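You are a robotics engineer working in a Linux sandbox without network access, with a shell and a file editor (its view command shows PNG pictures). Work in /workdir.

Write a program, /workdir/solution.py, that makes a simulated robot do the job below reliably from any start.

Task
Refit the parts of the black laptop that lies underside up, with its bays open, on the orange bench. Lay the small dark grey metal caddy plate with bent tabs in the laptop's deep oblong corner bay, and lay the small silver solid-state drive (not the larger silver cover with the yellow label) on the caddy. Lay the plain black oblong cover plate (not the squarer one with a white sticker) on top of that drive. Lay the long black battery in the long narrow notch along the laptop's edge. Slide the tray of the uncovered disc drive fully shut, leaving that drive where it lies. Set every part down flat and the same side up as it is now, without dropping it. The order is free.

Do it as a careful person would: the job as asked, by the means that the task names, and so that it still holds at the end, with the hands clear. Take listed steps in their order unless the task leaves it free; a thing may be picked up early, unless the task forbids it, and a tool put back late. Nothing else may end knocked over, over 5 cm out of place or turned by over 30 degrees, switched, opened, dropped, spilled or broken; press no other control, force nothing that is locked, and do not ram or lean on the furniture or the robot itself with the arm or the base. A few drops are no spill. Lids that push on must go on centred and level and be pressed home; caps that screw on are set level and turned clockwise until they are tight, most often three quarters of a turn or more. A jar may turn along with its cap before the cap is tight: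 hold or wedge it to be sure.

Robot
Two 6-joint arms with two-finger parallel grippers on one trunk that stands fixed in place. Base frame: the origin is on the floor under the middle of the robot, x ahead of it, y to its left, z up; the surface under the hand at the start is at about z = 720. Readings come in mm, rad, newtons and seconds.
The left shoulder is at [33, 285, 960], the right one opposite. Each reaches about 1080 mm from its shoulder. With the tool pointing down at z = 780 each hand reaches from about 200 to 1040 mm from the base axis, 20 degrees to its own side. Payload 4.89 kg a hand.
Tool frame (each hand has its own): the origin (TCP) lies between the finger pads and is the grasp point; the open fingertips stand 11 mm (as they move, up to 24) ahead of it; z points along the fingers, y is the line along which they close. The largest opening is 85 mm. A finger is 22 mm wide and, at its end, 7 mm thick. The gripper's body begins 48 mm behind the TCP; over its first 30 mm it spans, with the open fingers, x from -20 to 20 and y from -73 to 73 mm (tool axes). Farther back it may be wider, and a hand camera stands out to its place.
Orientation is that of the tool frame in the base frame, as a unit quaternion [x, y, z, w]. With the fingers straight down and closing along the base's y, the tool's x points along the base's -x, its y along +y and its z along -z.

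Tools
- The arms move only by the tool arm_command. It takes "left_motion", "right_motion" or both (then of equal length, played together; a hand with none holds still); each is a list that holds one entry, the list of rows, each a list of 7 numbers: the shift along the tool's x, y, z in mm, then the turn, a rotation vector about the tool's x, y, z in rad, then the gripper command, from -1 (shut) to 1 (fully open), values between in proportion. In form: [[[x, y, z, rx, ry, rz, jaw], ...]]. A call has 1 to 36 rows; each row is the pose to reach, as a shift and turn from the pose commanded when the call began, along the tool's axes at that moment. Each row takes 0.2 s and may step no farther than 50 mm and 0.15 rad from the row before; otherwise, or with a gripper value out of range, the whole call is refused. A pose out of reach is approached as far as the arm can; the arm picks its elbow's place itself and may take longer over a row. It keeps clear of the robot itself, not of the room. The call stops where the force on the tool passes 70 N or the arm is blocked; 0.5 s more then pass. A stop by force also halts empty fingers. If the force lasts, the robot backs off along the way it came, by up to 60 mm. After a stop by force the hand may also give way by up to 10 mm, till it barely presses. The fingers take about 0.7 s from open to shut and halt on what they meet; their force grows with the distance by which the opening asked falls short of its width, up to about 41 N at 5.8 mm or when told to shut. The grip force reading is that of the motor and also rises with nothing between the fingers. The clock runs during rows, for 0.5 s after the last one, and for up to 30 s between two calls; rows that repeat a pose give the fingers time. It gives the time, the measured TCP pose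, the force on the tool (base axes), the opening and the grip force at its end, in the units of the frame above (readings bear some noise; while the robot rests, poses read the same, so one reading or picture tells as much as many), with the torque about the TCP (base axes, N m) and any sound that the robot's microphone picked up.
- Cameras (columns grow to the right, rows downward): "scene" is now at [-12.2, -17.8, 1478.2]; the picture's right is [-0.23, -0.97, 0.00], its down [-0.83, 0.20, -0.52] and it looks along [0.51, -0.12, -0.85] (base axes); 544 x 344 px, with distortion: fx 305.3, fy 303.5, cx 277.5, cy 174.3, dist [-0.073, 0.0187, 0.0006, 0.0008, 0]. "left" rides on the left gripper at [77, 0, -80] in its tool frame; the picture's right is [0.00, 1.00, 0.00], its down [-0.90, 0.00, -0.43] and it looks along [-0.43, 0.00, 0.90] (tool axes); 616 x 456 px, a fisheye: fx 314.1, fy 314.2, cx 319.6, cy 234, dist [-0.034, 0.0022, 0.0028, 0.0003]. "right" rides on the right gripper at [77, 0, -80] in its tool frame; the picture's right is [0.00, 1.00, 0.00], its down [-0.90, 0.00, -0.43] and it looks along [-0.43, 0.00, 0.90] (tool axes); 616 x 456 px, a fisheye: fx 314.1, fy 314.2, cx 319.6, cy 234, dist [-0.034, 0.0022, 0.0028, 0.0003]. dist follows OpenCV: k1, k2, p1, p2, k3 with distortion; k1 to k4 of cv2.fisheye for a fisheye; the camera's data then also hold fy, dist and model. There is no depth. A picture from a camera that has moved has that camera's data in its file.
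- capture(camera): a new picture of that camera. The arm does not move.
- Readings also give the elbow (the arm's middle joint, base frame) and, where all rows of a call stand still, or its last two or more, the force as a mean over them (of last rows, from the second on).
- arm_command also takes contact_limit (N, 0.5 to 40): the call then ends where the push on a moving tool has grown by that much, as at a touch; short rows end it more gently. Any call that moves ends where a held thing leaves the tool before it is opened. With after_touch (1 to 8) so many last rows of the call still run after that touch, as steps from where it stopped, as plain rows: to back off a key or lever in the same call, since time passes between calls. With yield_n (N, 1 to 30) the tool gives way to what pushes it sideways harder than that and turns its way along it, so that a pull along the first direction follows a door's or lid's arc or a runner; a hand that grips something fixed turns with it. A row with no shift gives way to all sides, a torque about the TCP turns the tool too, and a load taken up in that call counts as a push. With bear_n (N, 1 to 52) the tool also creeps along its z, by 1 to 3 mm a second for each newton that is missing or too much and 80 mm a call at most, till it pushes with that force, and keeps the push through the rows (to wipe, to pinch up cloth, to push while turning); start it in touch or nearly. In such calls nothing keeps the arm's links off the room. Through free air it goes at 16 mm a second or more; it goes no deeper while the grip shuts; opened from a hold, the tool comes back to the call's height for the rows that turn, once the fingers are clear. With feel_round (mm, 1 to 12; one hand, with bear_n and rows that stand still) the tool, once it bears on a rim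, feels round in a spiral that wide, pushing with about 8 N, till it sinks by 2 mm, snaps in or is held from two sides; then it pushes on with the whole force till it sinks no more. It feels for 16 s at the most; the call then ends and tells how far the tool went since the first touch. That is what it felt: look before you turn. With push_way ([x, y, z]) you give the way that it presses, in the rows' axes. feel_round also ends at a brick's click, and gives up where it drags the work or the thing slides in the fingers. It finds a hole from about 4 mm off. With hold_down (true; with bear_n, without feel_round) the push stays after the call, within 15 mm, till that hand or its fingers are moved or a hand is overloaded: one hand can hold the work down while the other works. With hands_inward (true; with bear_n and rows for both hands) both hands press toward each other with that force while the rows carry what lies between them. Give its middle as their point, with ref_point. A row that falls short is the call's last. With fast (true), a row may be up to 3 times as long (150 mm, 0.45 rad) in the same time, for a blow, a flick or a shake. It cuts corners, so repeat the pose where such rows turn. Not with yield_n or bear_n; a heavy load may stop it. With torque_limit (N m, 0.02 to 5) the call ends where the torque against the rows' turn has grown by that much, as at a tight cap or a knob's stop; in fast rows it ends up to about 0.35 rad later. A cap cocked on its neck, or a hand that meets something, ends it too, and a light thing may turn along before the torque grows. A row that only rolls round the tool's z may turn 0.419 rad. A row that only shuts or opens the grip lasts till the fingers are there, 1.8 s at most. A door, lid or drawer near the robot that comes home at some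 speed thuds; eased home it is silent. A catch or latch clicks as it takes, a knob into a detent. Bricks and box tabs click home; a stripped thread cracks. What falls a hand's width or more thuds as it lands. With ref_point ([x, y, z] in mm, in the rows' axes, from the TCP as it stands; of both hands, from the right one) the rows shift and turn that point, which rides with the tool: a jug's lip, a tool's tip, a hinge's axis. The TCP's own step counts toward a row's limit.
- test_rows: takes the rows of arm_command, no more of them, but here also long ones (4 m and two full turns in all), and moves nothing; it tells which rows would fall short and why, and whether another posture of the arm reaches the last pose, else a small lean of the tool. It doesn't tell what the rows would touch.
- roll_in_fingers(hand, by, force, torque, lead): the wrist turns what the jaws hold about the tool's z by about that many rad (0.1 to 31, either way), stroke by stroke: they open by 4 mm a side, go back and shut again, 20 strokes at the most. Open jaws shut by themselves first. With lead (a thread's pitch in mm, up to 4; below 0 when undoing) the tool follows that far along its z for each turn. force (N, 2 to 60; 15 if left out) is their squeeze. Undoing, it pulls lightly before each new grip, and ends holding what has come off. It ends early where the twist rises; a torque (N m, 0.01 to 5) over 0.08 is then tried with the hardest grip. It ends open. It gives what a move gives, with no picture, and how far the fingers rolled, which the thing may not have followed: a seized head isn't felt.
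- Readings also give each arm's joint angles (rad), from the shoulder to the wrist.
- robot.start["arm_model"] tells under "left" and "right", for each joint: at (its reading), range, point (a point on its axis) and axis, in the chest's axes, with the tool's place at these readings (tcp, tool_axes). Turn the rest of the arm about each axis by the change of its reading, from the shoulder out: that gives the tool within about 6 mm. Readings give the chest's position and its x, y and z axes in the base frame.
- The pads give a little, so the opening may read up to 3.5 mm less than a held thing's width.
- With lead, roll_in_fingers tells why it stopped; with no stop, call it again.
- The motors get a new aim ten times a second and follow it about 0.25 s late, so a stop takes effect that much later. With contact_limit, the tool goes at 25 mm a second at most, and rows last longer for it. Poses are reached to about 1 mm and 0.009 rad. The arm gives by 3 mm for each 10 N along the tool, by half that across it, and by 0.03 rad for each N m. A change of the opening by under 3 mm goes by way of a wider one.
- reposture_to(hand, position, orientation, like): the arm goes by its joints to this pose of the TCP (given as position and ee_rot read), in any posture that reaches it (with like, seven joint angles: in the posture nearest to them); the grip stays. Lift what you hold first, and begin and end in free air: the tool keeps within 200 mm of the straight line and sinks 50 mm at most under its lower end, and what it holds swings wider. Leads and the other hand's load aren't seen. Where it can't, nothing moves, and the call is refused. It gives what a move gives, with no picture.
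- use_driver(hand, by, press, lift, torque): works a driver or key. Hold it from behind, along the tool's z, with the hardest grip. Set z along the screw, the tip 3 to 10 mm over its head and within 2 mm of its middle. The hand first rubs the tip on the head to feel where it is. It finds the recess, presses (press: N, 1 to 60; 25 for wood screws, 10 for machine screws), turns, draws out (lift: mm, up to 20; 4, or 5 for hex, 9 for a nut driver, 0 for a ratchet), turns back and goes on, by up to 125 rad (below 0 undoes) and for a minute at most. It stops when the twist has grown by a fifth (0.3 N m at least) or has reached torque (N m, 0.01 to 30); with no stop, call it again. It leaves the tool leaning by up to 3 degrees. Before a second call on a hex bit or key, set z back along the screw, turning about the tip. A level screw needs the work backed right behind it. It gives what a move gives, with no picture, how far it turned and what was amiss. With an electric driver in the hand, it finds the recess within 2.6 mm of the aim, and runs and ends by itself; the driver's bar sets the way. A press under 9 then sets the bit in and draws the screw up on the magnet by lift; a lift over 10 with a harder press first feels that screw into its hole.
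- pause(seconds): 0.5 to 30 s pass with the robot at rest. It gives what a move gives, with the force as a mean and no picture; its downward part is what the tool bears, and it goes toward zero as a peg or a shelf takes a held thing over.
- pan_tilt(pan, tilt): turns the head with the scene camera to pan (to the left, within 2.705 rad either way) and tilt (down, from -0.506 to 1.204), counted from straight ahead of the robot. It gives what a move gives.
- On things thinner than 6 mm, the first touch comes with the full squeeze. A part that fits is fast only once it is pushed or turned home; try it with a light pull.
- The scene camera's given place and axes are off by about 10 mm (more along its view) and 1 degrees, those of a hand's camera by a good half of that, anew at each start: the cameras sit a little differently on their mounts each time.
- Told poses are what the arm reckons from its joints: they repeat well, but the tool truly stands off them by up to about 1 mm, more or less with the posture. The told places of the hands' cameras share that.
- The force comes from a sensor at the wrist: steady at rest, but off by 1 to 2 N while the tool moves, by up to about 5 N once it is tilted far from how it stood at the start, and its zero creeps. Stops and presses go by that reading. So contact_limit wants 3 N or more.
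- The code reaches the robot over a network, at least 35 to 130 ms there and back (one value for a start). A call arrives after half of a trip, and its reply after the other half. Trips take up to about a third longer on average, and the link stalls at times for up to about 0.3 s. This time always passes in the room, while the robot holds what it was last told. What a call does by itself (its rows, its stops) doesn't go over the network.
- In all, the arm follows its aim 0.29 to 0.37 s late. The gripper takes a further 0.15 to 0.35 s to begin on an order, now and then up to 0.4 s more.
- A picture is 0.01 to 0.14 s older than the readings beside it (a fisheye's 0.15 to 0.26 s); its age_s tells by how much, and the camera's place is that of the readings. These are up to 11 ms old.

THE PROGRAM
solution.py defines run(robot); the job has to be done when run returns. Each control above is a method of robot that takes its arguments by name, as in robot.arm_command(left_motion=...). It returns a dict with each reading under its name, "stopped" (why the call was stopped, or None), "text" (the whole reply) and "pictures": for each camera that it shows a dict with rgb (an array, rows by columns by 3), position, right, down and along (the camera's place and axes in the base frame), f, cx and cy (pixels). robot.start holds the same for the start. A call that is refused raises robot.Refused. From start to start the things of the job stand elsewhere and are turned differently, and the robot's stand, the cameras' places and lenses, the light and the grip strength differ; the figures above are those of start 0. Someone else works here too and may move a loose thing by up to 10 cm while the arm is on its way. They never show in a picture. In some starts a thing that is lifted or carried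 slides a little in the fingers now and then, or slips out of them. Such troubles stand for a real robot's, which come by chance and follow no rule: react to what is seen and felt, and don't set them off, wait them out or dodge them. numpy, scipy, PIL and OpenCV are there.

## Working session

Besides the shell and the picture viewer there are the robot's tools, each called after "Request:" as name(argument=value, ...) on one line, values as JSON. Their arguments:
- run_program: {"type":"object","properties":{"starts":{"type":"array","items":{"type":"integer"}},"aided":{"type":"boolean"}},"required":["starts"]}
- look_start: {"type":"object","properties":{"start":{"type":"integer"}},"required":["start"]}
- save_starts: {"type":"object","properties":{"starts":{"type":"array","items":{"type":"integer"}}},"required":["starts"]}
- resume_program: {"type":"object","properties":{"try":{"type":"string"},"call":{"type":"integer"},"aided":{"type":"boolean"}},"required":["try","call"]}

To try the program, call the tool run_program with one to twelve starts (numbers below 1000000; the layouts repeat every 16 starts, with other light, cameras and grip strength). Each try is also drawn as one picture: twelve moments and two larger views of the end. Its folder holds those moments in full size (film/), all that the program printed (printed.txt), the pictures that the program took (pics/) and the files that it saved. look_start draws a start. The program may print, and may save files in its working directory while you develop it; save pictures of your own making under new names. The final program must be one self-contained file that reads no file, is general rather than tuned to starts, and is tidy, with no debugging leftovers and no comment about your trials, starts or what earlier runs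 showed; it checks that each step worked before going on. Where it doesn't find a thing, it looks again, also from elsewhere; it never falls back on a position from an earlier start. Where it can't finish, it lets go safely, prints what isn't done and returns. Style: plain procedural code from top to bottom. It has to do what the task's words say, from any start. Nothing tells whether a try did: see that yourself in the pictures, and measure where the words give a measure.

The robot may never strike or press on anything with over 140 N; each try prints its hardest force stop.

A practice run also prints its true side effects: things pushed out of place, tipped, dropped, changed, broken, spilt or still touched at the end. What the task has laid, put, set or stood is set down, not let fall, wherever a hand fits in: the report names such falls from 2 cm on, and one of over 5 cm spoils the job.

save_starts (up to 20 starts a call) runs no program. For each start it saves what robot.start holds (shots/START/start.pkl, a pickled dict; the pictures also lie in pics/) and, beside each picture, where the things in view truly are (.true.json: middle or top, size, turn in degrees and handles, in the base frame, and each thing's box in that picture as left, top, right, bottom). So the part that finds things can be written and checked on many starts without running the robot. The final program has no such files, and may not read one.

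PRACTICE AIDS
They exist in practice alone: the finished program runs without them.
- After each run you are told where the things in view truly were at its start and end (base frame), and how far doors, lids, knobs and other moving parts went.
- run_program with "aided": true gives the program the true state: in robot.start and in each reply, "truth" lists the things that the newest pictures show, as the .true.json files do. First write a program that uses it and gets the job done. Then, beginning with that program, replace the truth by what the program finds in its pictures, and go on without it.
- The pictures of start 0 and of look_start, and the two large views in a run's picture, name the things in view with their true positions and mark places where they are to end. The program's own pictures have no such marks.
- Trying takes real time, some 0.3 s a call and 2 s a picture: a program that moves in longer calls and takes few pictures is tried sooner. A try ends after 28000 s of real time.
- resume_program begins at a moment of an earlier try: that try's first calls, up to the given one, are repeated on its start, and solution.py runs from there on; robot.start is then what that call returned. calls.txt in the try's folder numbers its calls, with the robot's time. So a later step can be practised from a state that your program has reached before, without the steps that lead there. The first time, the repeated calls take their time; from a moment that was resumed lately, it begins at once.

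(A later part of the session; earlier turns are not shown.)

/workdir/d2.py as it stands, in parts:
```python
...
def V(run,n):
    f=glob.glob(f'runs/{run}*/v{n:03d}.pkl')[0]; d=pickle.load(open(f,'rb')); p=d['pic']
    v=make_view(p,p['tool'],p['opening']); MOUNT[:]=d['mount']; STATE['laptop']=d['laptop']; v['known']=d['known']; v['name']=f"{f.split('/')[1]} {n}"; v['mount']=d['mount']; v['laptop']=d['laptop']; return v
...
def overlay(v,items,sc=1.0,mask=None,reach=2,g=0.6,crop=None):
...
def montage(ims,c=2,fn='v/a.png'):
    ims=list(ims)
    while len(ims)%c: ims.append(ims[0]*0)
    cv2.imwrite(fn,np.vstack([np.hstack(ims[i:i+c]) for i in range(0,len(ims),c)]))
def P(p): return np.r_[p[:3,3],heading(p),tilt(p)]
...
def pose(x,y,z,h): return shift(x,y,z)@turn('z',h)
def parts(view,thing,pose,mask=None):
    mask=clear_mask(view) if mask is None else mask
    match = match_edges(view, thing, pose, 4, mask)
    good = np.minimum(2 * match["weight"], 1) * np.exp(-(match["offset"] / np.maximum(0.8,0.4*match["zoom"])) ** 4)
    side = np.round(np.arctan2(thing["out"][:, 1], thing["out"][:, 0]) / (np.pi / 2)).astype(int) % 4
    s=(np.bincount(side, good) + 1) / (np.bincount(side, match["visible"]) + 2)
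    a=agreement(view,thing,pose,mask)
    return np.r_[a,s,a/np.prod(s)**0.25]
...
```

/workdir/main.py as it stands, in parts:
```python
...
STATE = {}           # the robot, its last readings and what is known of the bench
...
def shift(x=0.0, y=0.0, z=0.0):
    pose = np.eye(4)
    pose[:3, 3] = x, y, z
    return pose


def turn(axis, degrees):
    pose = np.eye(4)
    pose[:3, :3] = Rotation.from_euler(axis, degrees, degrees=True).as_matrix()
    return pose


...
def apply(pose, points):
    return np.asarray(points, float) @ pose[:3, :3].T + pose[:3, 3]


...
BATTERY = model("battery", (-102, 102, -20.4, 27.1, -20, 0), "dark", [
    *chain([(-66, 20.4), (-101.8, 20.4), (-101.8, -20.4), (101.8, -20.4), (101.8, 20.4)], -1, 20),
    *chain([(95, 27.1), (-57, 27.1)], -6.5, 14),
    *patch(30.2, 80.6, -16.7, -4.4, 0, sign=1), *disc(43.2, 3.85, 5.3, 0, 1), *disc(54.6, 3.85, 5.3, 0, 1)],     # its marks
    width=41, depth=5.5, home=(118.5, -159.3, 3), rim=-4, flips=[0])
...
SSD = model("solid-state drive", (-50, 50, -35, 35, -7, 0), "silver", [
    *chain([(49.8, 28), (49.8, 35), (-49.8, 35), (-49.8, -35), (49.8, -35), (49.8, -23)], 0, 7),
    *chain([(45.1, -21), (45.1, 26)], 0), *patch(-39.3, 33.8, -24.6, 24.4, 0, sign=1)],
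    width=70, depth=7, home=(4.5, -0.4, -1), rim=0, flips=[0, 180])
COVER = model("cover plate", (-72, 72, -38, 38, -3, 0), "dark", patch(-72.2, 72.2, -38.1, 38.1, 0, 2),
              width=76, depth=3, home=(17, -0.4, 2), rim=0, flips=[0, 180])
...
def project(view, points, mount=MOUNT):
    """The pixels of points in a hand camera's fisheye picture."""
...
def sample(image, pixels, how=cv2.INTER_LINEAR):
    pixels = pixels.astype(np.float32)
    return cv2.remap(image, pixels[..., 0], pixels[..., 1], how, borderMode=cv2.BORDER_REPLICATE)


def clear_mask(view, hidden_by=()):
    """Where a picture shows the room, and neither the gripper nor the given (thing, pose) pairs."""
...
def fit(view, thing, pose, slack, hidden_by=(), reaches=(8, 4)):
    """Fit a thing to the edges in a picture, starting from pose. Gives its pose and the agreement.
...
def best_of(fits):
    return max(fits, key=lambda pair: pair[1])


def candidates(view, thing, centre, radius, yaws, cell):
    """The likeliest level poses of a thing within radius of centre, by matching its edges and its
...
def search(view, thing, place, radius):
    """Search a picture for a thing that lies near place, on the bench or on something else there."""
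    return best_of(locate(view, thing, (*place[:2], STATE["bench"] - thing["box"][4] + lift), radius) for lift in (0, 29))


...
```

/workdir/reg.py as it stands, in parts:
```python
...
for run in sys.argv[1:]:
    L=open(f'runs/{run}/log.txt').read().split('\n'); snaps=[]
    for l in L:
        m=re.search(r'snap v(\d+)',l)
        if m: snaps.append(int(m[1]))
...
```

Request:
run_program(starts=[45,46,48,49], aided=true)

```text
start 45: the program ran to its end; ended at 809 s after 413 calls; force stops 0; side effects: none; picture: runs/013_start45/film.png
truly, at the start (base frame, mm): disk caddy middle [346.0, 213.0, 723.0], turned 70.0 degrees; laptop disk bay top [690.0, -24.0, 739.0], turned -85.0 degrees; solid-state drive middle [998.0, 133.0, 747.0], turned -103.0 degrees; laptop battery middle [457.0, -101.0, 730.0], turned -40.0 degrees; laptop battery bay top [833.0, 106.0, 735.0], turned -85.0 degrees; service cover middle [350.0, -269.0, 721.0], turned -21.0 degrees; disc tray middle [703.0, 239.0, 756.0], slid to 60.0 (shut 0.0, open 95.0); laser sled middle [676.0, 247.0, 760.0], slid to 0.0 (shut 0.0, open 16.0); red meter plug middle [651.0, 416.0, 758.0], turned -102.0 degrees; zero knob middle [704.0, 408.0, 755.0], turned to -0.0 degrees (shut -90.0, open 90.0); drive spindle middle [705.0, 222.0, 760.0], turned to -0.0 degrees (shut 0.0, open 360.0); prying pick middle [729.0, -256.0, 745.0], turned -91.0 degrees; screw case middle [685.0, -269.0, 750.0], turned -91.0 degrees; range dial middle [687.0, 452.0, 756.0], turned to -0.0 degrees (shut 0.0, open 330.0); driver bit middle [640.0, -262.0, 747.0], turned -87.0 degrees; flat screwdriver middle [765.0, -121.0, 729.0], turned 11.0 degrees
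truly, at the end (base frame, mm): disk caddy middle [689.0, -24.0, 742.0], turned 6.0 degrees; laptop disk bay top [690.0, -24.0, 739.0], turned -85.0 degrees; solid-state drive middle [690.0, -19.0, 748.0], turned -174.0 degrees; laptop battery middle [834.0, 106.0, 745.0], turned 95.0 degrees; laptop battery bay top [833.0, 106.0, 735.0], turned -85.0 degrees; service cover middle [603.0, -34.0, 725.0], turned 5.0 degrees; disc tray middle [708.0, 178.0, 756.0], slid to 0.0 (shut 0.0, open 95.0); hair dryer cord middle [593.0, -153.0, 726.0]; mains tester middle [723.0, -111.0, 727.0], turned 5.0 degrees; near memory clip middle [717.0, 62.0, 748.0], turned to 0.0 degrees (shut 0.0, open 4.0); flat screwdriver middle [765.0, -121.0, 729.0], turned 11.0 degrees; memory module middle [751.0, 70.0, 746.0], turned -85.0 degrees; opened laptop middle [746.0, 81.0, 740.0], turned -85.0 degrees; black laptop lid middle [745.0, 81.0, 723.0], turned to -0.0 degrees (shut 0.0, open 125.0); disc drive middle [710.0, 159.0, 758.0], turned -85.0 degrees; far memory clip middle [786.0, 68.0, 748.0], turned to 0.0 degrees (shut 0.0, open 4.0)
truly, parts that move: disc tray slides from 0 (shut) to 95 (open) mm: 60 at the start, -0 to 60 on the way, 0 at the end; laser sled slides from 0 (shut) to 16 (open) mm: 0 at the start, 0 to 0 on the way, 0 at the end; zero knob turns from -90 (shut) to 90 (open) degrees: -0 at the start, -0 to -0 on the way, -0 at the end; drive spindle turns from 0 (shut) to 360 (open) degrees: -0 at the start, -0 to -0 on the way, -0 at the end; range dial turns from 0 (shut) to 330 (open) degrees: -0 at the start, -0 to -0 on the way, -0 at the end; clear case lid turns from 0 (shut) to 180 (open) degrees: 180 at the start, 180 to 180 on the way, 180 at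 the end; tweezer arm turns from 0 (shut) to 3 (open) degrees: -0 at the start, -0 to -0 on the way, -0 at the end; silver laptop lid turns from 0 (shut) to 130 (open) degrees: -0 at the start, -0 to -0 on the way, -0 at the end
Trouble: injected: a held thing left the tool
Trouble: injected: a held thing left the tool
Trouble: injected: a held thing left the tool
Trouble: injected: a held thing left the tool
Trouble: the hand fell short of its goal
Trouble: the hand fell short of its goal
Trouble: the hand fell short of its goal
Trouble: the hand fell short of its goal
Not done: the cover plate isn't in place
robot time 809.1 calls 413 real 939

start 46: the program ran to its end; ended at 1508 s after 763 calls; force stops 0; side effects: laptop battery was let fall 3 cm into its place; picture: runs/013_start46/film.png
truly, at the start (base frame, mm): disk caddy middle [335.0, 131.0, 723.0], turned 20.0 degrees; laptop disk bay top [640.0, -74.0, 739.0], turned -85.0 degrees; solid-state drive middle [948.0, 83.0, 747.0], turned -103.0 degrees; laptop battery middle [453.0, -89.0, 730.0], turned -95.0 degrees; laptop battery bay top [783.0, 56.0, 735.0], turned -85.0 degrees; service cover middle [297.0, -296.0, 721.0], turned 178.0 degrees; disc tray middle [653.0, 189.0, 756.0], slid to 60.0 (shut 0.0, open 95.0); laser sled middle [626.0, 197.0, 760.0], slid to 0.0 (shut 0.0, open 16.0); driver bit middle [590.0, -312.0, 747.0], turned -87.0 degrees; flat screwdriver middle [715.0, -171.0, 729.0], turned 11.0 degrees; screw case middle [635.0, -319.0, 750.0], turned -91.0 degrees; mains tester middle [672.0, -161.0, 727.0], turned 5.0 degrees; hair dryer cord middle [543.0, -203.0, 726.0]; prying pick middle [679.0, -306.0, 745.0], turned -91.0 degrees; red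 meter plug middle [601.0, 366.0, 758.0], turned -102.0 degrees; drive spindle middle [655.0, 172.0, 760.0], turned to -0.0 degrees (shut 0.0, open 360.0)
truly, at the end (base frame, mm): disk caddy middle [639.0, -73.0, 742.0], turned 4.0 degrees; laptop disk bay top [640.0, -74.0, 739.0], turned -85.0 degrees; solid-state drive middle [639.0, -69.0, 748.0], turned -175.0 degrees; laptop battery middle [528.0, -86.0, 735.0], turned 98.0 degrees; laptop battery bay top [783.0, 56.0, 735.0], turned -85.0 degrees; service cover middle [297.0, -296.0, 721.0], turned 178.0 degrees; disc tray middle [670.0, 122.0, 756.0], slid to 0.0 (shut 0.0, open 95.0); laser sled middle [643.0, 131.0, 760.0], slid to 0.0 (shut 0.0, open 16.0); drive spindle middle [671.0, 105.0, 760.0], turned to -1.0 degrees (shut 0.0, open 360.0); disc drive middle [671.0, 103.0, 758.0], turned -86.0 degrees; memory module middle [701.0, 20.0, 746.0], turned -85.0 degrees; opened laptop middle [696.0, 31.0, 740.0], turned -85.0 degrees; black laptop lid middle [695.0, 31.0, 723.0], turned to -0.0 degrees (shut 0.0, open 125.0); far memory clip middle [736.0, 18.0, 748.0], turned to 0.0 degrees (shut 0.0, open 4.0); zero knob middle [654.0, 358.0, 755.0], turned to -0.0 degrees (shut -90.0, open 90.0); red heat switch middle [838.0, 302.0, 764.0], turned to -14.0 degrees (shut -14.0, open 14.0)
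truly, parts that move: disc tray slides from 0 (shut) to 95 (open) mm: 60 at the start, 0 to 60 on the way, 0 at the end; laser sled slides from 0 (shut) to 16 (open) mm: 0 at the start, 0 to 0 on the way, 0 at the end; drive spindle turns from 0 (shut) to 360 (open) degrees: -0 at the start, -3 to -0 on the way, -1 at the end; zero knob turns from -90 (shut) to 90 (open) degrees: -0 at the start, -0 to -0 on the way, -0 at the end; range dial turns from 0 (shut) to 330 (open) degrees: -0 at the start, -0 to -0 on the way, -0 at the end; clear case lid turns from 0 (shut) to 180 (open) degrees: 180 at the start, 180 to 180 on the way, 180 at the end; tweezer arm turns from 0 (shut) to 3 (open) degrees: -0 at the start, -0 to -0 on the way, -0 at the end; near memory clip turns from 0 (shut) to 4 (open) degrees: 0 at the start, 0 to 0 on the way, 0 at the end
Trouble: injected: a held thing left the tool
Trouble: the battery wasn't found
Trouble: the battery wasn't found
Trouble: the battery wasn't found
Trouble: the battery wasn't found
Trouble: injected: a held thing left the tool
Trouble: the cover plate doesn't stay where it was seen
Trouble: the cover plate doesn't stay where it was seen
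Trouble: the cover plate doesn't stay where it was seen
Trouble: something is in the fingers' way at the cover plate
Trouble: the cover plate doesn't stay where it was seen
Not done: the battery isn't in place; the cover plate isn't in place
robot time 1507.9 calls 763 real 1879

start 48: the program ran to its end; ended at 1189 s after 647 calls; force stops 0; side effects: none; picture: runs/013_start48/film.png
truly, at the start (base frame, mm): disk caddy middle [266.0, 9.0, 720.0], turned 3.0 degrees; laptop disk bay top [640.0, -74.0, 739.0], turned -85.0 degrees; solid-state drive middle [948.0, 83.0, 747.0], turned -103.0 degrees; laptop battery middle [416.0, -76.0, 730.0], turned 98.0 degrees; laptop battery bay top [783.0, 56.0, 735.0], turned -85.0 degrees; service cover middle [344.0, -287.0, 721.0], turned 160.0 degrees; disc tray middle [653.0, 189.0, 756.0], slid to 60.0 (shut 0.0, open 95.0); red meter plug middle [601.0, 366.0, 758.0], turned -102.0 degrees; zero knob middle [654.0, 358.0, 755.0], turned to -0.0 degrees (shut -90.0, open 90.0); range dial middle [637.0, 402.0, 756.0], turned to -0.0 degrees (shut 0.0, open 330.0); laser sled middle [626.0, 197.0, 760.0], slid to 0.0 (shut 0.0, open 16.0); test lead middle [657.0, 414.0, 748.0]; driver bit middle [590.0, -312.0, 747.0], turned -87.0 degrees; multimeter middle [673.0, 393.0, 737.0], turned -102.0 degrees; black meter plug middle [618.0, 446.0, 758.0], turned -102.0 degrees; drive spindle middle [655.0, 172.0, 760.0], turned to -0.0 degrees (shut 0.0, open 360.0)
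truly, at the end (base frame, mm): disk caddy middle [640.0, -73.0, 742.0], turned 5.0 degrees; laptop disk bay top [640.0, -74.0, 739.0], turned -85.0 degrees; solid-state drive middle [814.0, 39.0, 739.0], turned 178.0 degrees; laptop battery middle [756.0, 26.0, 762.0], turned 89.0 degrees; laptop battery bay top [783.0, 56.0, 735.0], turned -85.0 degrees; service cover middle [344.0, -287.0, 721.0], turned 160.0 degrees; disc tray middle [658.0, 128.0, 756.0], slid to 0.0 (shut 0.0, open 95.0); memory module middle [701.0, 20.0, 746.0], turned -85.0 degrees; opened laptop middle [696.0, 31.0, 740.0], turned -85.0 degrees; black laptop lid middle [695.0, 31.0, 723.0], turned to -0.0 degrees (shut 0.0, open 125.0); laptop keyboard middle [947.0, 30.0, 735.0], turned 92.0 degrees; near memory clip middle [667.0, 12.0, 748.0], turned to 0.0 degrees (shut 0.0, open 4.0); disc drive middle [660.0, 109.0, 758.0], turned -85.0 degrees; drive spindle middle [660.0, 111.0, 760.0], turned to -0.0 degrees (shut 0.0, open 360.0); laptop chassis middle [970.0, 17.0, 726.0], turned -93.0 degrees; usb cable middle [980.0, 124.0, 736.0]
truly, parts that move: disc tray slides from 0 (shut) to 95 (open) mm: 60 at the start, 0 to 60 on the way, 0 at the end; zero knob turns from -90 (shut) to 90 (open) degrees: -0 at the start, -0 to -0 on the way, -0 at the end; range dial turns from 0 (shut) to 330 (open) degrees: -0 at the start, -0 to -0 on the way, -0 at the end; laser sled slides from 0 (shut) to 16 (open) mm: 0 at the start, 0 to 0 on the way, 0 at the end; drive spindle turns from 0 (shut) to 360 (open) degrees: -0 at the start, -0 to -0 on the way, -0 at the end; clear case lid turns from 0 (shut) to 180 (open) degrees: 180 at the start, 180 to 180 on the way, 180 at the end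; tweezer arm turns from 0 (shut) to 3 (open) degrees: -0 at the start, -0 to -0 on the way, -0 at the end; near memory clip turns from 0 (shut) to 4 (open) degrees: 0 at the start, 0 to 0 on the way, 0 at the end
Trouble: injected: a held thing left the tool
Trouble: the battery wasn't found
Trouble: the battery wasn't found
Trouble: the battery wasn't found
Trouble: the battery wasn't found
Trouble: injected: a held thing left the tool
Trouble: injected: a held thing left the tool
Trouble: the solid-state drive wasn't found
Trouble: the solid-state drive wasn't found
Trouble: the solid-state drive wasn't found
Trouble: the solid-state drive wasn't found
Not done: the battery isn't in place; the solid-state drive isn't in place; the cover plate isn't in place
robot time 1188.9 calls 647 real 1559

start 49: the program ran to its end; ended at 442 s after 219 calls; force stops 0; side effects: disk caddy was let fall 4 cm into its place; picture: runs/013_start49/film.png
truly, at the start (base frame, mm): disk caddy middle [274.0, 15.0, 723.0], turned -127.0 degrees; laptop disk bay top [590.0, -124.0, 739.0], turned -85.0 degrees; solid-state drive middle [898.0, 33.0, 747.0], turned -103.0 degrees; laptop battery middle [380.0, -63.0, 730.0], turned -90.0 degrees; laptop battery bay top [733.0, 6.0, 735.0], turned -85.0 degrees; service cover middle [375.0, -348.0, 721.0], turned -60.0 degrees; disc tray middle [603.0, 139.0, 756.0], slid to 60.0 (shut 0.0, open 95.0); drive spindle middle [605.0, 122.0, 760.0], turned to -0.0 degrees (shut 0.0, open 360.0); laser sled middle [576.0, 147.0, 760.0], slid to 0.0 (shut 0.0, open 16.0); disc drive middle [610.0, 60.0, 758.0], turned -85.0 degrees; red heat switch middle [788.0, 252.0, 764.0], turned to -14.0 degrees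 (shut -14.0, open 14.0); zero knob middle [604.0, 308.0, 755.0], turned to -0.0 degrees (shut -90.0, open 90.0); white blower switch middle [804.0, 258.0, 768.0], turned to -14.0 degrees (shut -14.0, open 14.0); red meter plug middle [551.0, 316.0, 758.0], turned -102.0 degrees; range dial middle [587.0, 352.0, 756.0], turned to -0.0 degrees (shut 0.0, open 330.0); prying pick middle [629.0, -356.0, 745.0], turned -91.0 degrees
truly, at the end (base frame, mm): disk caddy middle [497.0, -135.0, 726.0], turned -174.0 degrees; laptop disk bay top [590.0, -124.0, 739.0], turned -85.0 degrees; solid-state drive middle [898.0, 33.0, 747.0], turned -103.0 degrees; laptop battery middle [734.0, 6.0, 745.0], turned 95.0 degrees; laptop battery bay top [733.0, 6.0, 735.0], turned -85.0 degrees; service cover middle [375.0, -348.0, 721.0], turned -60.0 degrees; disc tray middle [609.0, 77.0, 756.0], slid to 0.0 (shut 0.0, open 95.0); hair dryer cord middle [493.0, -253.0, 726.0]; mains tester middle [622.0, -211.0, 727.0], turned 5.0 degrees; flat screwdriver middle [665.0, -221.0, 729.0], turned 11.0 degrees; near memory clip middle [617.0, -38.0, 748.0], turned to 0.0 degrees (shut 0.0, open 4.0); memory module middle [651.0, -30.0, 746.0], turned -85.0 degrees; opened laptop middle [646.0, -19.0, 740.0], turned -85.0 degrees; black laptop lid middle [645.0, -19.0, 723.0], turned to -0.0 degrees (shut 0.0, open 125.0); disc drive middle [610.0, 58.0, 758.0], turned -85.0 degrees; drive spindle middle [610.0, 60.0, 760.0], turned to -0.0 degrees (shut 0.0, open 360.0)
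truly, parts that move: disc tray slides from 0 (shut) to 95 (open) mm: 60 at the start, -0 to 60 on the way, 0 at the end; drive spindle turns from 0 (shut) to 360 (open) degrees: -0 at the start, -0 to -0 on the way, -0 at the end; laser sled slides from 0 (shut) to 16 (open) mm: 0 at the start, 0 to 0 on the way, 0 at the end; red heat switch turns from -14 (shut) to 14 (open) degrees: -14 at the start, -14 to -14 on the way, -14 at the end; zero knob turns from -90 (shut) to 90 (open) degrees: -0 at the start, -0 to -0 on the way, -0 at the end; white blower switch turns from -14 (shut) to 14 (open) degrees: -14 at the start, -14 to -14 on the way, -14 at the end; range dial turns from 0 (shut) to 330 (open) degrees: -0 at the start, -0 to -0 on the way, -0 at the end; clear case lid turns from 0 (shut) to 180 (open) degrees: 180 at the start, 180 to 180 on the way, 180 at the end
Trouble: injected: a held thing left the tool
Trouble: injected: a held thing left the tool
Trouble: the hand fell short of its goal
Trouble: the hand fell short of its goal
Trouble: the hand fell short of its goal
Trouble: the hand fell short of its goal
Not done: the caddy isn't in place; the solid-state drive isn't in place; the cover plate isn't in place
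robot time 442.4 calls 219 real 523
```

```bash
cd /workdir; for s in 45 46 48 49; do echo == $s; grep -A3 INJECT runs/013_start$s/log.txt | grep -v "^--" | cut -c1-110 | grep "INJECT\| T " ; done; echo; awk '/settled solid-state drive True/{f=1} f' runs/013_start46/log.txt | grep -v "touch" | cut -c1-130 | head -50
```

```text
== 45
91 228.9 INJECT battery 0 0.53 [492.6 -70.1 800.9]
92 228.9       T laptop battery [491.0, -66.0, 734.0] 33.0 2 None inhand [-0.6  4.2 67.3]
158 368.8 INJECT caddy 0 0.52 [462.2  83.6 780. ]
159 368.8       T disk caddy [462.0, 83.0, 723.0] 37.0 0 None inhand [ 0.4 -0.2 57.2]
239 497.8 INJECT solid-state drive 0 0.39 [875.8  75.4 794.8]
240 497.8       T solid-state drive [886.0, 74.0, 753.0] -127.0 13 None inhand [ 4.5  4.2 42.1]
316 644.5 INJECT cover plate 1 0.41 [606.1 -33.2 782.3]
317 644.5       T service cover [603.0, -34.0, 725.0] 5.0 5 None inhand [-0.7 -2.9 57.6]
== 46
94 228.9 INJECT battery 1 0.66 [584.2 -80.4 807. ]
95 228.9       T laptop battery [528.0, -86.0, 735.0] 98.0 171 None inhand [ 1.5 56.9 71.9]
408 792.4 INJECT solid-state drive 0 0.3 [854.1  37.7 794.4]
409 792.4       T solid-state drive [856.0, 38.0, 741.0] -125.0 3 None inhand [ 6.6 -1.5 53. ]
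== 48
94 225.0 INJECT battery 2 0.74 [749.   22.9 811.8]
95 225.0       T laptop battery [757.0, 26.0, 762.0] 89.0 0 None inhand [ 2.4  8.3 49.8]
323 648.6 INJECT caddy 0 0.21 [317.8 -11.1 780.1]
324 648.6       T disk caddy [320.0, -11.0, 723.0] 3.0 0 None inhand [ 0.8 -1.7 57.1]
396 769.3 INJECT solid-state drive 0 0.51 [788.1   5.8 794.5]
397 769.3       T solid-state drive [814.0, 39.0, 739.0] 178.0 27 None inhand [18.8 39.6 54.9]
397 769.3       T laptop battery [756.0, 26.0, 762.0] 89.0 0 None inhand [ 41.3 -12.6  26. ]
== 49
90 222.1 INJECT battery 0 0.61 [ 405.6 -110.8  802.1]
91 222.1       T laptop battery [405.0, -114.0, 734.0] 164.0 2 None inhand [-0.4  3.  67.7]
159 361.2 INJECT caddy 1 0.24 [ 497.9 -134.2  782.9]
160 361.2       T disk caddy [497.0, -135.0, 726.0] -174.0 5 None inhand [-0.5 -1.9 56.3]

450 862.7 settled solid-state drive True
452 865.8 locate cover plate 240 [641.7 407.9 750.   78.5   2.4] 0.64
452 865.8 locate cover plate 240 [647.6 -72.9 725.2 -84.3   9.8] 0.64
452 865.8 locate cover plate 240 [588.1 128.7 716.4 -84.2   1.1] 0.65
452 865.8 locate cover plate 240 [644.3 154.4 753.5   5.8   1.6] 0.67
452 865.8 locate cover plate 240 [771.3  88.2 758.4 -84.6   6.9] 0.63
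452 865.8 locate cover plate 240 [893.  137.5 720.7 -90.7   5.4] 0.6
456 887.8 snap v102 [632.9 153.3 883.7] 6
456 887.8 locate cover plate 130 [699.8 128.3 739.5 -85.1   1.7] 0.64
456 887.8 locate cover plate 130 [ 651.6  154.9  757.6 -174.6    1.3] 0.62
459 894.1 snap v103 [699.8 139.7 869. ] -85
459 894.1 locate cover plate 130 [687.3 124.7 733.4 -84.4   1.9] 0.66
459 894.1 locate cover plate 130 [651.9 156.4 753.5   4.9  13.4] 0.66
463 903.2 snap v104 [637.5 396.4 880.5] 79
463 903.2 locate cover plate 130 [ 649.5  420.3  723.5 -102.4    7.2] 0.56
463 903.2 locate cover plate 130 [669.8 378.8 750.9 -11.7   2.9] 0.63
466 909.5 snap v105 [659.4 382.4 880.4] -11
466 909.5 locate cover plate 130 [668.1 377.9 727.  168.2   4.7] 0.54
466 909.5 locate cover plate 130 [672.8 402.2 753.2 168.3   2.3] 0.63
469 915.5 snap v106 [645.7 -62.6 853.2] -84
469 915.5 locate cover plate 130 [522.3 -56.1 723.3 -84.3   4.6] 0.45
469 915.5 locate cover plate 130 [667.1  22.7 758.3   4.2   9.8] 0.6
472 921.5 snap v107 [656.4  22.8 887.9] 4
472 921.5 locate cover plate 130 [ 672.3  114.1  727.7 -175.     2.1] 0.67
472 921.5 locate cover plate 130 [656.  107.7 753.4   5.2   1.4] 0.67
475 927.9 snap v108 [770.6  99.  888.3] -84
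475 927.9 locate cover plate 130 [889.6 139.5 723.8 -93.    3.1] 0.55
475 927.9 locate cover plate 130 [ 643.7  154.4  755.1 -174.8    1.4] 0.6
478 934.4 snap v109 [633.4 154.  885.7] 5
478 934.4 locate cover plate 130 [639.5 125.2 724.5  95.3   0.7] 0.66
478 934.4 locate cover plate 130 [651.9 155.1 757.6   5.1   0.9] 0.65
481 940.5 snap v110 [893.1 148.4 848.8] -91
481 940.5 locate cover plate 130 [771.9 131.1 725.7  95.2  11.1] 0.68
481 940.5 locate cover plate 130 [786.4 132.5 752.4 -84.8   3.8] 0.71
486 947.8 snap v111 [785.6 132.9 788.7] -85
491 952.7 snap v112 [785.7 142.9 882.8] -85
491 952.7 locate cover plate 130 [767.1  83.8 737.7 -84.7   4.1] 0.45
491 952.7 locate cover plate 130 [761.3 131.3 766.  -84.8   1.6] 0.7
496 959.8 snap v113 [761.3 131.1 801.5] -85
501 964.9 snap v114 [761.6 142.1 895.7] -85
501 964.9 locate cover plate 130 [889.3 137.7 724.8 -93.    3.2] 0.52
501 964.9 locate cover plate 130 [ 643.9  154.6  750.3 -175.2    2.8] 0.63
504 971.1 snap v115 [632.4 153.9 880.6] 5
504 971.1 locate cover plate 130 [639.7 125.6 725.3  95.4   1.2] 0.66
504 971.1 locate cover plate 130 [652.1 155.5 757.    4.9   1.8] 0.63
504 971.1 locate cover plate 240 [641.7 407.9 750.   78.5   2.4] 0.64
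504 971.1 locate cover plate 240 [647.6 -72.9 725.2 -84.3   9.8] 0.64
504 971.1 locate cover plate 240 [588.1 128.7 716.4 -84.2   1.1] 0.65
504 971.1 locate cover plate 240 [644.3 154.4 753.5   5.8   1.6] 0.67
504 971.1 locate cover plate 240 [771.3  88.2 758.4 -84.6   6.9] 0.63
```

```bash
cd /workdir; awk '/INJECT cover/{f=1} f' runs/013_start45/log.txt | cut -c1-190 | head -22; echo; awk '/INJECT caddy/{f=1} f' runs/013_start49/log.txt | cut -c1-190 | head -22
```

```text
316 644.5 INJECT cover plate 1 0.41 [606.1 -33.2 782.3]
317 644.5       T service cover [603.0, -34.0, 725.0] 5.0 5 None inhand [-0.7 -2.9 57.6]
325 657.5 snap v051 [604.  -22.4 882.2] -85
325 657.5 locate cover plate 130 [601.2 -28.9 740.8  89.4  12.6] 0.56
325 657.5 locate cover plate 130 [602.4 -14.1 749.   90.9  15.3] 0.44
325 657.5 locate cover plate 240 [ 349.8 -268.4  723.7 -110.6    0.9] 0.95
325 657.5 locate cover plate 240 [ 349.8 -267.6  727.4   69.5    3.2] 0.9
325 657.5 locate cover plate 240 [677.6 -20.7 724.7 -86.    5.2] 0.55
325 657.5 locate cover plate 240 [706.8 143.6 753.    5.1   1.5] 0.66
325 657.5 locate cover plate 240 [702.9 140.2 763.8   6.2   6. ] 0.66
325 657.5 locate cover plate 240 [719.  433.4 720.5 -11.4   2.2] 0.67
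325 657.5 locate cover plate 240 [707.5 142.5 757.7   5.2   0.6] 0.72
328 675.4 snap v052 [ 353.8 -258.7  852.8] -110
328 675.4 locate cover plate 130 [ 362.1 -401.4  725.5 -104.3   21.5] 0.35
328 675.4 locate cover plate 130 [ 364.9 -398.5  752.9 -104.3    1. ] 0.39
331 682.2 snap v053 [696.8 141.  888.4] 5
331 682.2 locate cover plate 130 [ 725.9  154.8  720.9 -174.3    4.8] 0.65
331 682.2 locate cover plate 130 [ 701.9  206.9  752.9 -175.5    2.5] 0.66
334 685.5 snap v054 [690.7 204.7 883.1] 5
334 685.5 locate cover plate 130 [ 720.4  212.3  725.9 -175.     1.4] 0.58
334 685.5 locate cover plate 130 [701.9 205.6 755.4   5.2   1.3] 0.61
337 690.5 snap v055 [418.3 174.7 958.2] -34

159 361.2 INJECT caddy 1 0.24 [ 497.9 -134.2  782.9]
160 361.2       T disk caddy [497.0, -135.0, 726.0] -174.0 5 None inhand [-0.5 -1.9 56.3]
168 374.1 snap v030 [ 497.7 -132.1  861.5] -85
168 374.1 locate caddy 130 [ 496.6 -136.3  727.7  -83.9    5.9] 0.89
168 374.1 locate caddy 130 [ 500.1 -125.5  757.2  -86.6   12.8] 0.47
173 381.0 snap v031 [ 499.3 -135.4  765.8] -84
173 381.0 hover_over caddy [ 497.  -136.   729.   -83.9    5.4] 0.91 lean 5
175 384.4 pick TROUBLE the hand fell short of its goal
182 392.2 snap v032 [ 496.  -133.2  836.4] -84
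182 392.2 locate caddy 130 [ 496.6 -136.4  728.2  -83.9    5.7] 0.88
182 392.2 locate caddy 130 [ 500.5 -129.   754.3   92.9   16.2] 0.42
187 399.1 snap v033 [ 498.8 -136.3  765.6] -84
187 399.1 hover_over caddy [ 497.1 -136.1  729.   -83.9    5.6] 0.9 lean 6
189 402.5 pick TROUBLE the hand fell short of its goal
196 410.4 snap v034 [ 496.1 -133.4  837. ] -84
196 410.4 locate caddy 130 [ 496.8 -136.4  728.2  -84.     5.7] 0.88
196 410.4 locate caddy 130 [ 492.9 -134.6  744.3  -83.9    3.5] 0.46
201 417.3 snap v035 [ 499.4 -136.5  765.6] -84
201 417.3 hover_over caddy [ 497.  -136.1  729.   -83.9    5.7] 0.9 lean 6
203 420.7 pick TROUBLE the hand fell short of its goal
210 428.5 snap v036 [ 496.8 -133.1  837.2] -84
210 428.5 locate caddy 130 [ 496.7 -136.3  728.2  -83.9    5.7] 0.89
```

```bash
cd /workdir; for p in "45 cover" "45 solid" "46 battery" "46 solid" "48 battery" "48 solid"; do set -- $p; awk "/INJECT $2/{f=1} f" runs/013_start$1/log.txt | grep "snap\|locate.* 130\|hover" | head -5 | cut -c1-110; echo; done; cat > t30.py <<'EOF'
from d2 import *
import re
ims=[]
for s,name in ((45,'cover'),(45,'solid'),(46,'battery'),(49,'caddy'),(48,'battery'),(48,'solid')):
    run=f'013_start{s}'; L=open(f'runs/{run}/log.txt').read(); n=int(re.findall(r'snap v(\d+)',L[L.index('INJECT '+name):])[0])
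    ims.append(overlay(V(run,n),[],sc=0.85))
montage(ims,3)
EOF
python3 t30.py
```

```text
325 657.5 snap v051 [604.  -22.4 882.2] -85
325 657.5 locate cover plate 130 [601.2 -28.9 740.8  89.4  12.6] 0.56
325 657.5 locate cover plate 130 [602.4 -14.1 749.   90.9  15.3] 0.44
328 675.4 snap v052 [ 353.8 -258.7  852.8] -110
328 675.4 locate cover plate 130 [ 362.1 -401.4  725.5 -104.3   21.5] 0.35

249 511.4 snap v040 [858.8  90.4 857.5] -41
249 511.4 locate solid-state drive 130 [908.6  63.4 716.7 -37.3  10.6] 0.62
249 511.4 locate solid-state drive 130 [891.6  69.3 752.6 141.2  13.1] 0.67
256 530.9 snap v041 [956.8 152.8 831. ] -15
256 530.9 locate solid-state drive 130 [892.2  61.5 734.3 -35.2   3.5] 0.54

109 247.4 snap v019 [579.6 -60.8 894.3] -85
109 247.4 locate battery 130 [525.9 -86.7 743.5 -81.5   7.5] 0.57
109 247.4 locate battery 130 [533.2 -87.6 768.8  98.3   2.6] 0.43
112 251.7 snap v020 [525.1 -67.5 886.9] -81
112 251.7 locate battery 130 [528.3 -86.7 746.9 -81.8   9.3] 0.53

417 805.1 snap v096 [854.1  38.3 860.7] -35
417 805.1 locate solid-state drive 130 [856.2  37.3 742.5 -34.4   3. ] 0.91
417 805.1 locate solid-state drive 130 [856.2  37.3 742.6 -34.4   3.2] 0.91
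422 812.9 snap v097 [855.6  36.5 776.5] -34
422 812.9 hover_over solid-state drive [857.2  37.  743.5 -34.5   2.4] 0.73 lean 2

103 237.2 snap v020 [744.   42.4 894.6] -85
103 237.2 locate battery 130 [869.5  64.1 732.  -95.1  13.3] 0.46
103 237.2 locate battery 130 [848.3 100.5 769.9 -93.1   6.5] 0.4
106 261.7 snap v021 [412.9 -57.2 883.4] -81
106 261.7 locate battery 130 [ 545.  -203.8  739.1   99.9    3.4] 0.23

405 782.1 snap v090 [787.4   7.4 861.5] -50
405 782.1 locate solid-state drive 130 [809.6  40.  743.7 -92.6  17.8] 0.56
405 782.1 locate solid-state drive 130 [802.9  45.5 744.2  88.2   0.2] 0.46
408 787.1 snap v091 [809.4  44.8 852.9] -92
408 787.1 locate solid-state drive 130 [814.6  36.1 721.8 -92.5  18.8] 0.62
```

View /workdir/v/a.png

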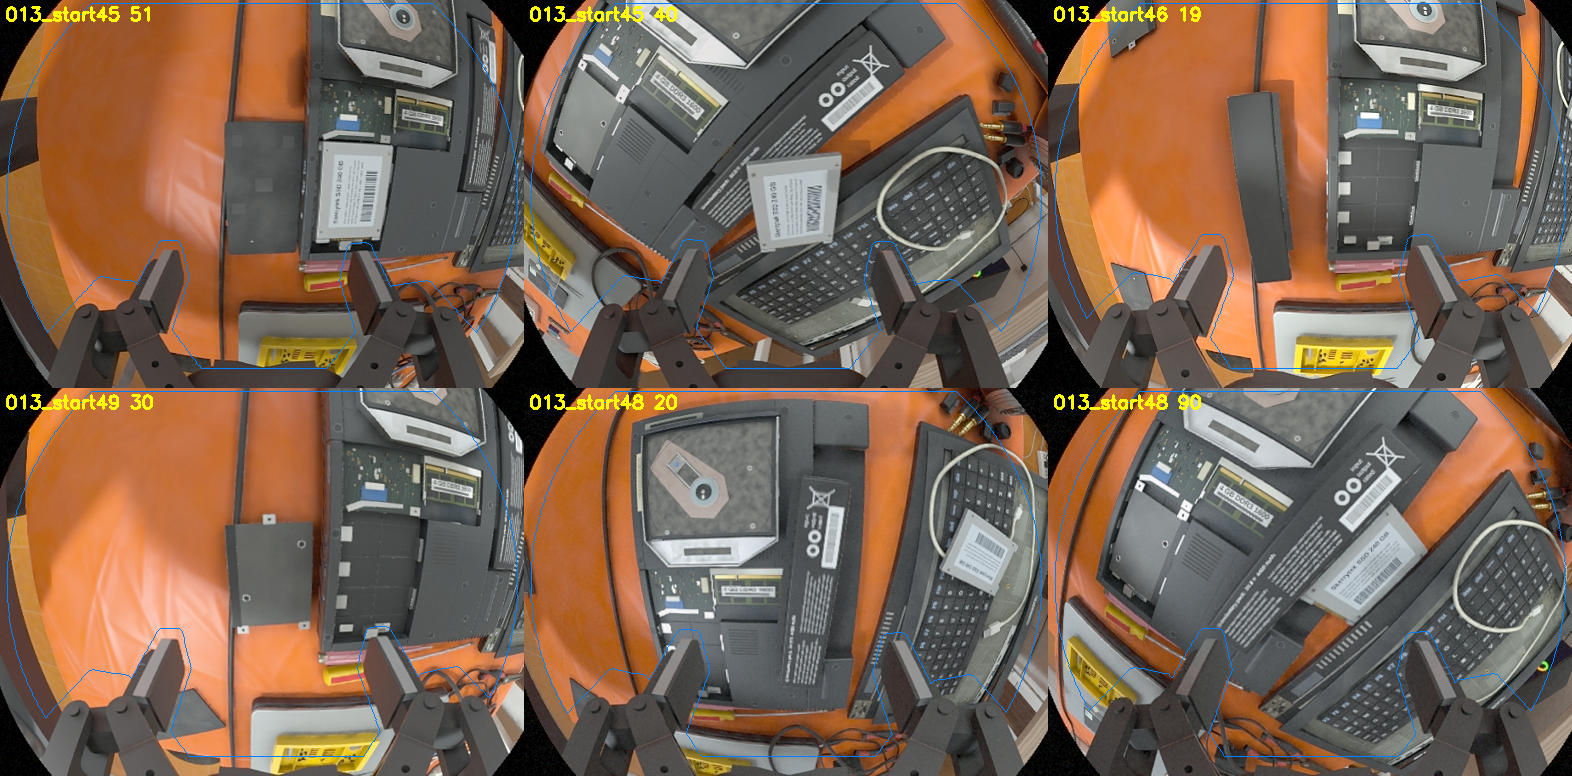

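```bash
cd /workdir; cat > t31.py <<'EOF'
from d2 import *
import re,itertools
ims=[]
for s,name,th,tn,dz in ((45,'cover',COVER,'service cover',1.5),(45,'solid',SSD,'solid-state drive',3.5),(48,'battery',BATTERY,'laptop battery',10),(48,'solid',SSD,'solid-state drive',3.5)):
    run=f'013_start{s}'; L=open(f'runs/{run}/log.txt').read(); n=int(re.findall(r'snap v(\d+)',L[L.index('INJECT '+name):])[0])
    v=V(run,n); c,yaw,tl,_=v['known'][tn]; STATE['bench']=720.3
    yaw+= 0 if th is BATTERY else 90
    F=[]
    for a in range(0,360,45):
        for f in (0,180):
            p0=shift(c[0],c[1],c[2]+dz)@turn('z',a)@turn('x',tl)@turn('z',yaw+f-a)
            F.append(fit(v,th,p0,(5,5,5,4,4,3)))
    p,sure=best_of(F); print(s,name,c,yaw,tl,P(p),parts(v,th,p))
    ims.append(overlay(v,[(th,p)],sc=1.5,crop=(130,60,380,330)))
    for lift in (0,15,29):
        cs=candidates(v,th,np.array([*v['tool'][:2,3],720.3-th['box'][4]+lift]),130,range(0,360,4),2.15)
        print('   ',lift,[tuple(P(q)[[0,1,3]].round().astype(int).tolist()) for q in cs])
montage(ims,2)
EOF
python3 t31.py
```

```text
45 cover [603.0, -34.0, 725.0] 95.0 5 [602.55 -28.8  739.19 -87.81   8.28] [0.53 0.85 0.37 0.66 0.39 1.  ]
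    0 [(602, -33, 96), (591, -35, 100), (600, -44, 92), (600, -22, 92)]
    15 [(602, -29, 92), (600, -18, 92), (602, -42, 92), (694, -42, 92)]
    29 [(604, -31, 92), (604, -18, 92), (604, -44, 92), (686, -35, 88)]
45 solid [886.0, 74.0, 753.0] -37.0 13 [887.09  73.05 753.61 -38.85  13.31] [0.92 0.94 0.96 0.93 0.87 1.  ]
    0 [(898, 60, -32), (900, 71, 144), (891, 50, -36), (887, 65, -36)]
    15 [(891, 67, -36), (882, 75, 140), (893, 78, 144), (902, 60, -40)]
    29 [(885, 75, 144), (874, 82, 144), (893, 67, -40), (882, 65, -36)]
48 battery [757.0, 26.0, 762.0] 89.0 0 [758.09  26.49 771.37  87.78  12.1 ] [0.42 0.69 0.2  0.57 0.39 1.  ]
    0 [(864, 105, -92), (869, 79, 88), (869, 66, 88), (862, 90, -92)]
    15 [(858, 98, -92), (862, 81, 88), (856, 70, -92), (856, 57, -92)]
    29 [(849, 94, -92), (686, 169, -176), (849, 77, -92), (849, 64, -92)]
48 solid [814.0, 39.0, 739.0] 268.0 27 [813.74  39.53 743.39 -92.05  25.67] [0.64 0.68 0.59 0.96 0.45 1.  ]
    0 [(826, 40, -92), (815, 42, -96), (818, 31, -84), (824, 50, 92)]
    15 [(807, 44, 92), (822, 40, -92), (809, 33, 96), (807, 57, 88)]
    29 [(807, 42, -84), (820, 40, -92), (800, 53, 84), (796, 40, -96)]
```

View /workdir/v/a.png

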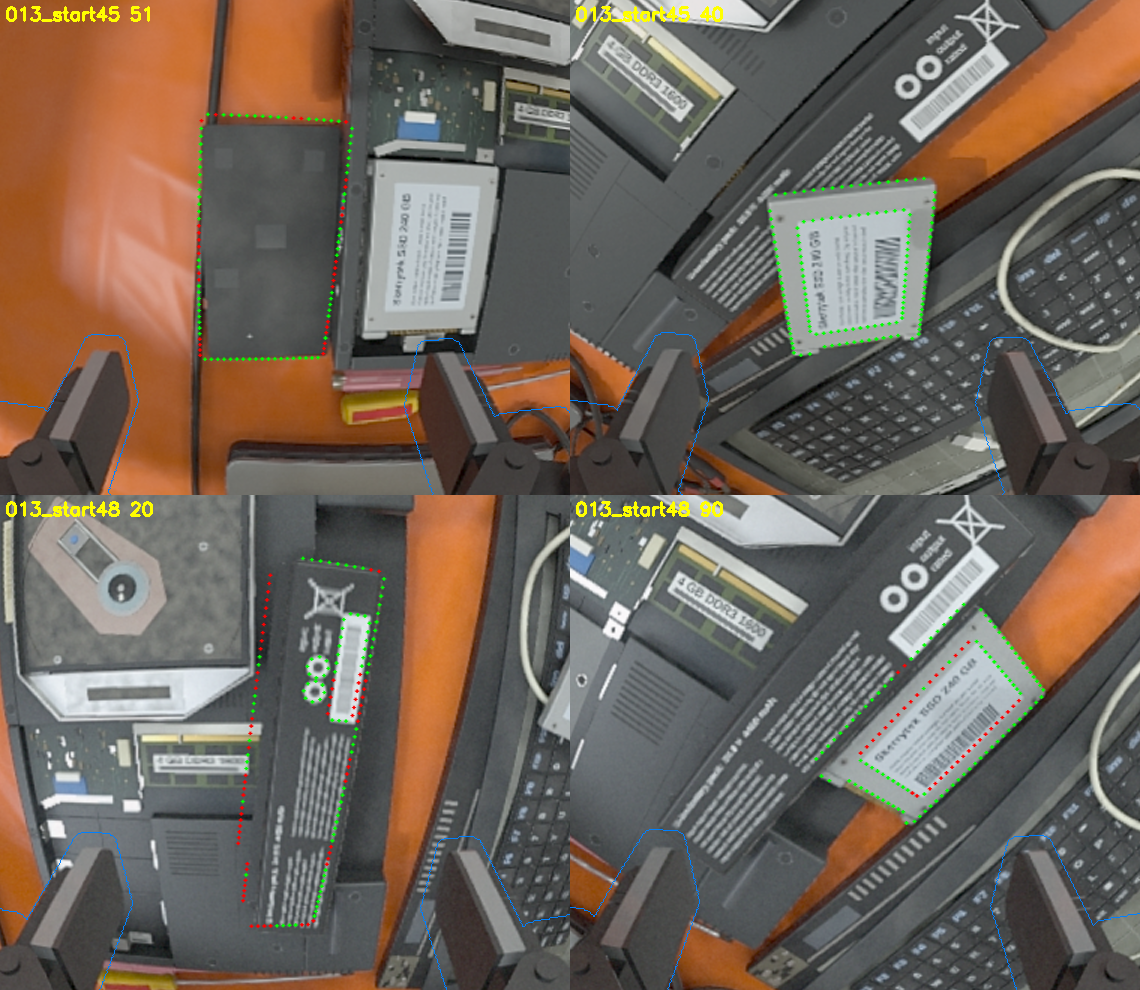

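```bash
cd /workdir; cat > t32.py <<'EOF'
from d2 import *
import re
def plain(view,thing,pose):
    mask=clear_mask(view); x0, x1, y0, y1 = thing["box"][:4]
    x, y = np.meshgrid(np.linspace(x0 + 8, x1 - 8, 12), np.linspace(y0 + 8, y1 - 8, 8))
    pixels = project(view, apply(pose, np.dstack([x, y, 0 * x]))); clear = sample(mask, pixels, cv2.INTER_NEAREST)>0
    g=sample(view['image'],pixels).mean(2)
    d=np.abs(np.diff(g,axis=1))[clear[:,1:]&clear[:,:-1]]
    return np.r_[np.median(g[clear]), np.mean(np.abs(g[clear]-np.median(g[clear]))<15), np.mean(d<8), d.mean()]
import glob
T=[];F=[]
for f in sorted(glob.glob('runs/01[023]_start*/log.txt')):
    run=f.split('/')[1]; n=None
    for l in open(f):
        m=re.search(r'snap v(\d+)',l)
        if m: n=int(m[1])
        m=re.search(r'(locate cover plate 130|hover_over cover plate) \[(.*?)\] ([\d.]+)',l)
        if m and float(m[3])>0.6:
            v=V(run,n); x=np.array(m[2].split(),float); p=pose(*x[:4]); k=v['known'].get('service cover')
            (T if np.linalg.norm(x[:2]-k[0][:2])<10 else F).append(np.r_[float(m[3]),plain(v,COVER,p)])
T=np.array(T);F=np.array(F)
print(len(T),len(F)); print(np.percentile(T,[0,5,50,95,100],axis=0)); print(np.percentile(F,[0,5,50,95,100],axis=0))
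EOF
python3 t32.py
```

```text
33 80
[[ 0.71 33.86  0.59  0.59  3.47]
 [ 0.74 35.01  0.63  0.63  3.6 ]
 [ 0.95 51.08  0.83  0.81  5.65]
 [ 0.96 73.03  1.    0.92  8.89]
 [ 0.96 78.05  1.    0.94  9.72]]
[[  0.61  55.03   0.03   0.23   4.38]
 [  0.61  61.29   0.08   0.27   7.42]
 [  0.65  87.09   0.53   0.38  25.33]
 [  0.72  95.71   0.69   0.75  34.63]
 [  0.8  114.97   0.7    0.86  35.89]]
```

```bash
cd /workdir; sed -i 's/return np.r_\[np.median(g\[clear\]).*/return np.r_[np.median(g[clear]), np.mean(np.abs(g[clear]-np.median(g[clear]))), d.mean(), pose[:3,3]]/; s/^print(len(T).*/print(np.percentile(T[:,:4],[0,5,50,95,100],axis=0)); print(np.percentile(F[:,:4],[0,5,50,95,100],axis=0)); print(F[F[:,2]<17].round(2))/' t32.py; python3 t32.py
```

```text
[[ 0.71 33.86  3.47  3.47]
 [ 0.74 35.01  3.71  3.6 ]
 [ 0.95 51.08  8.12  5.65]
 [ 0.96 73.03 15.21  8.89]
 [ 0.96 78.05 17.72  9.72]]
[[  0.61  55.03  11.33   4.38]
 [  0.61  61.29  20.08   7.42]
 [  0.65  87.09  26.09  25.33]
 [  0.72  95.71  56.5   34.63]
 [  0.8  114.97  62.53  35.89]]
[[  0.65  62.44  16.71  16.4  725.9  154.8  720.9 ]
 [  0.7   55.03  11.33   4.38 761.3  131.3  766.  ]]
```

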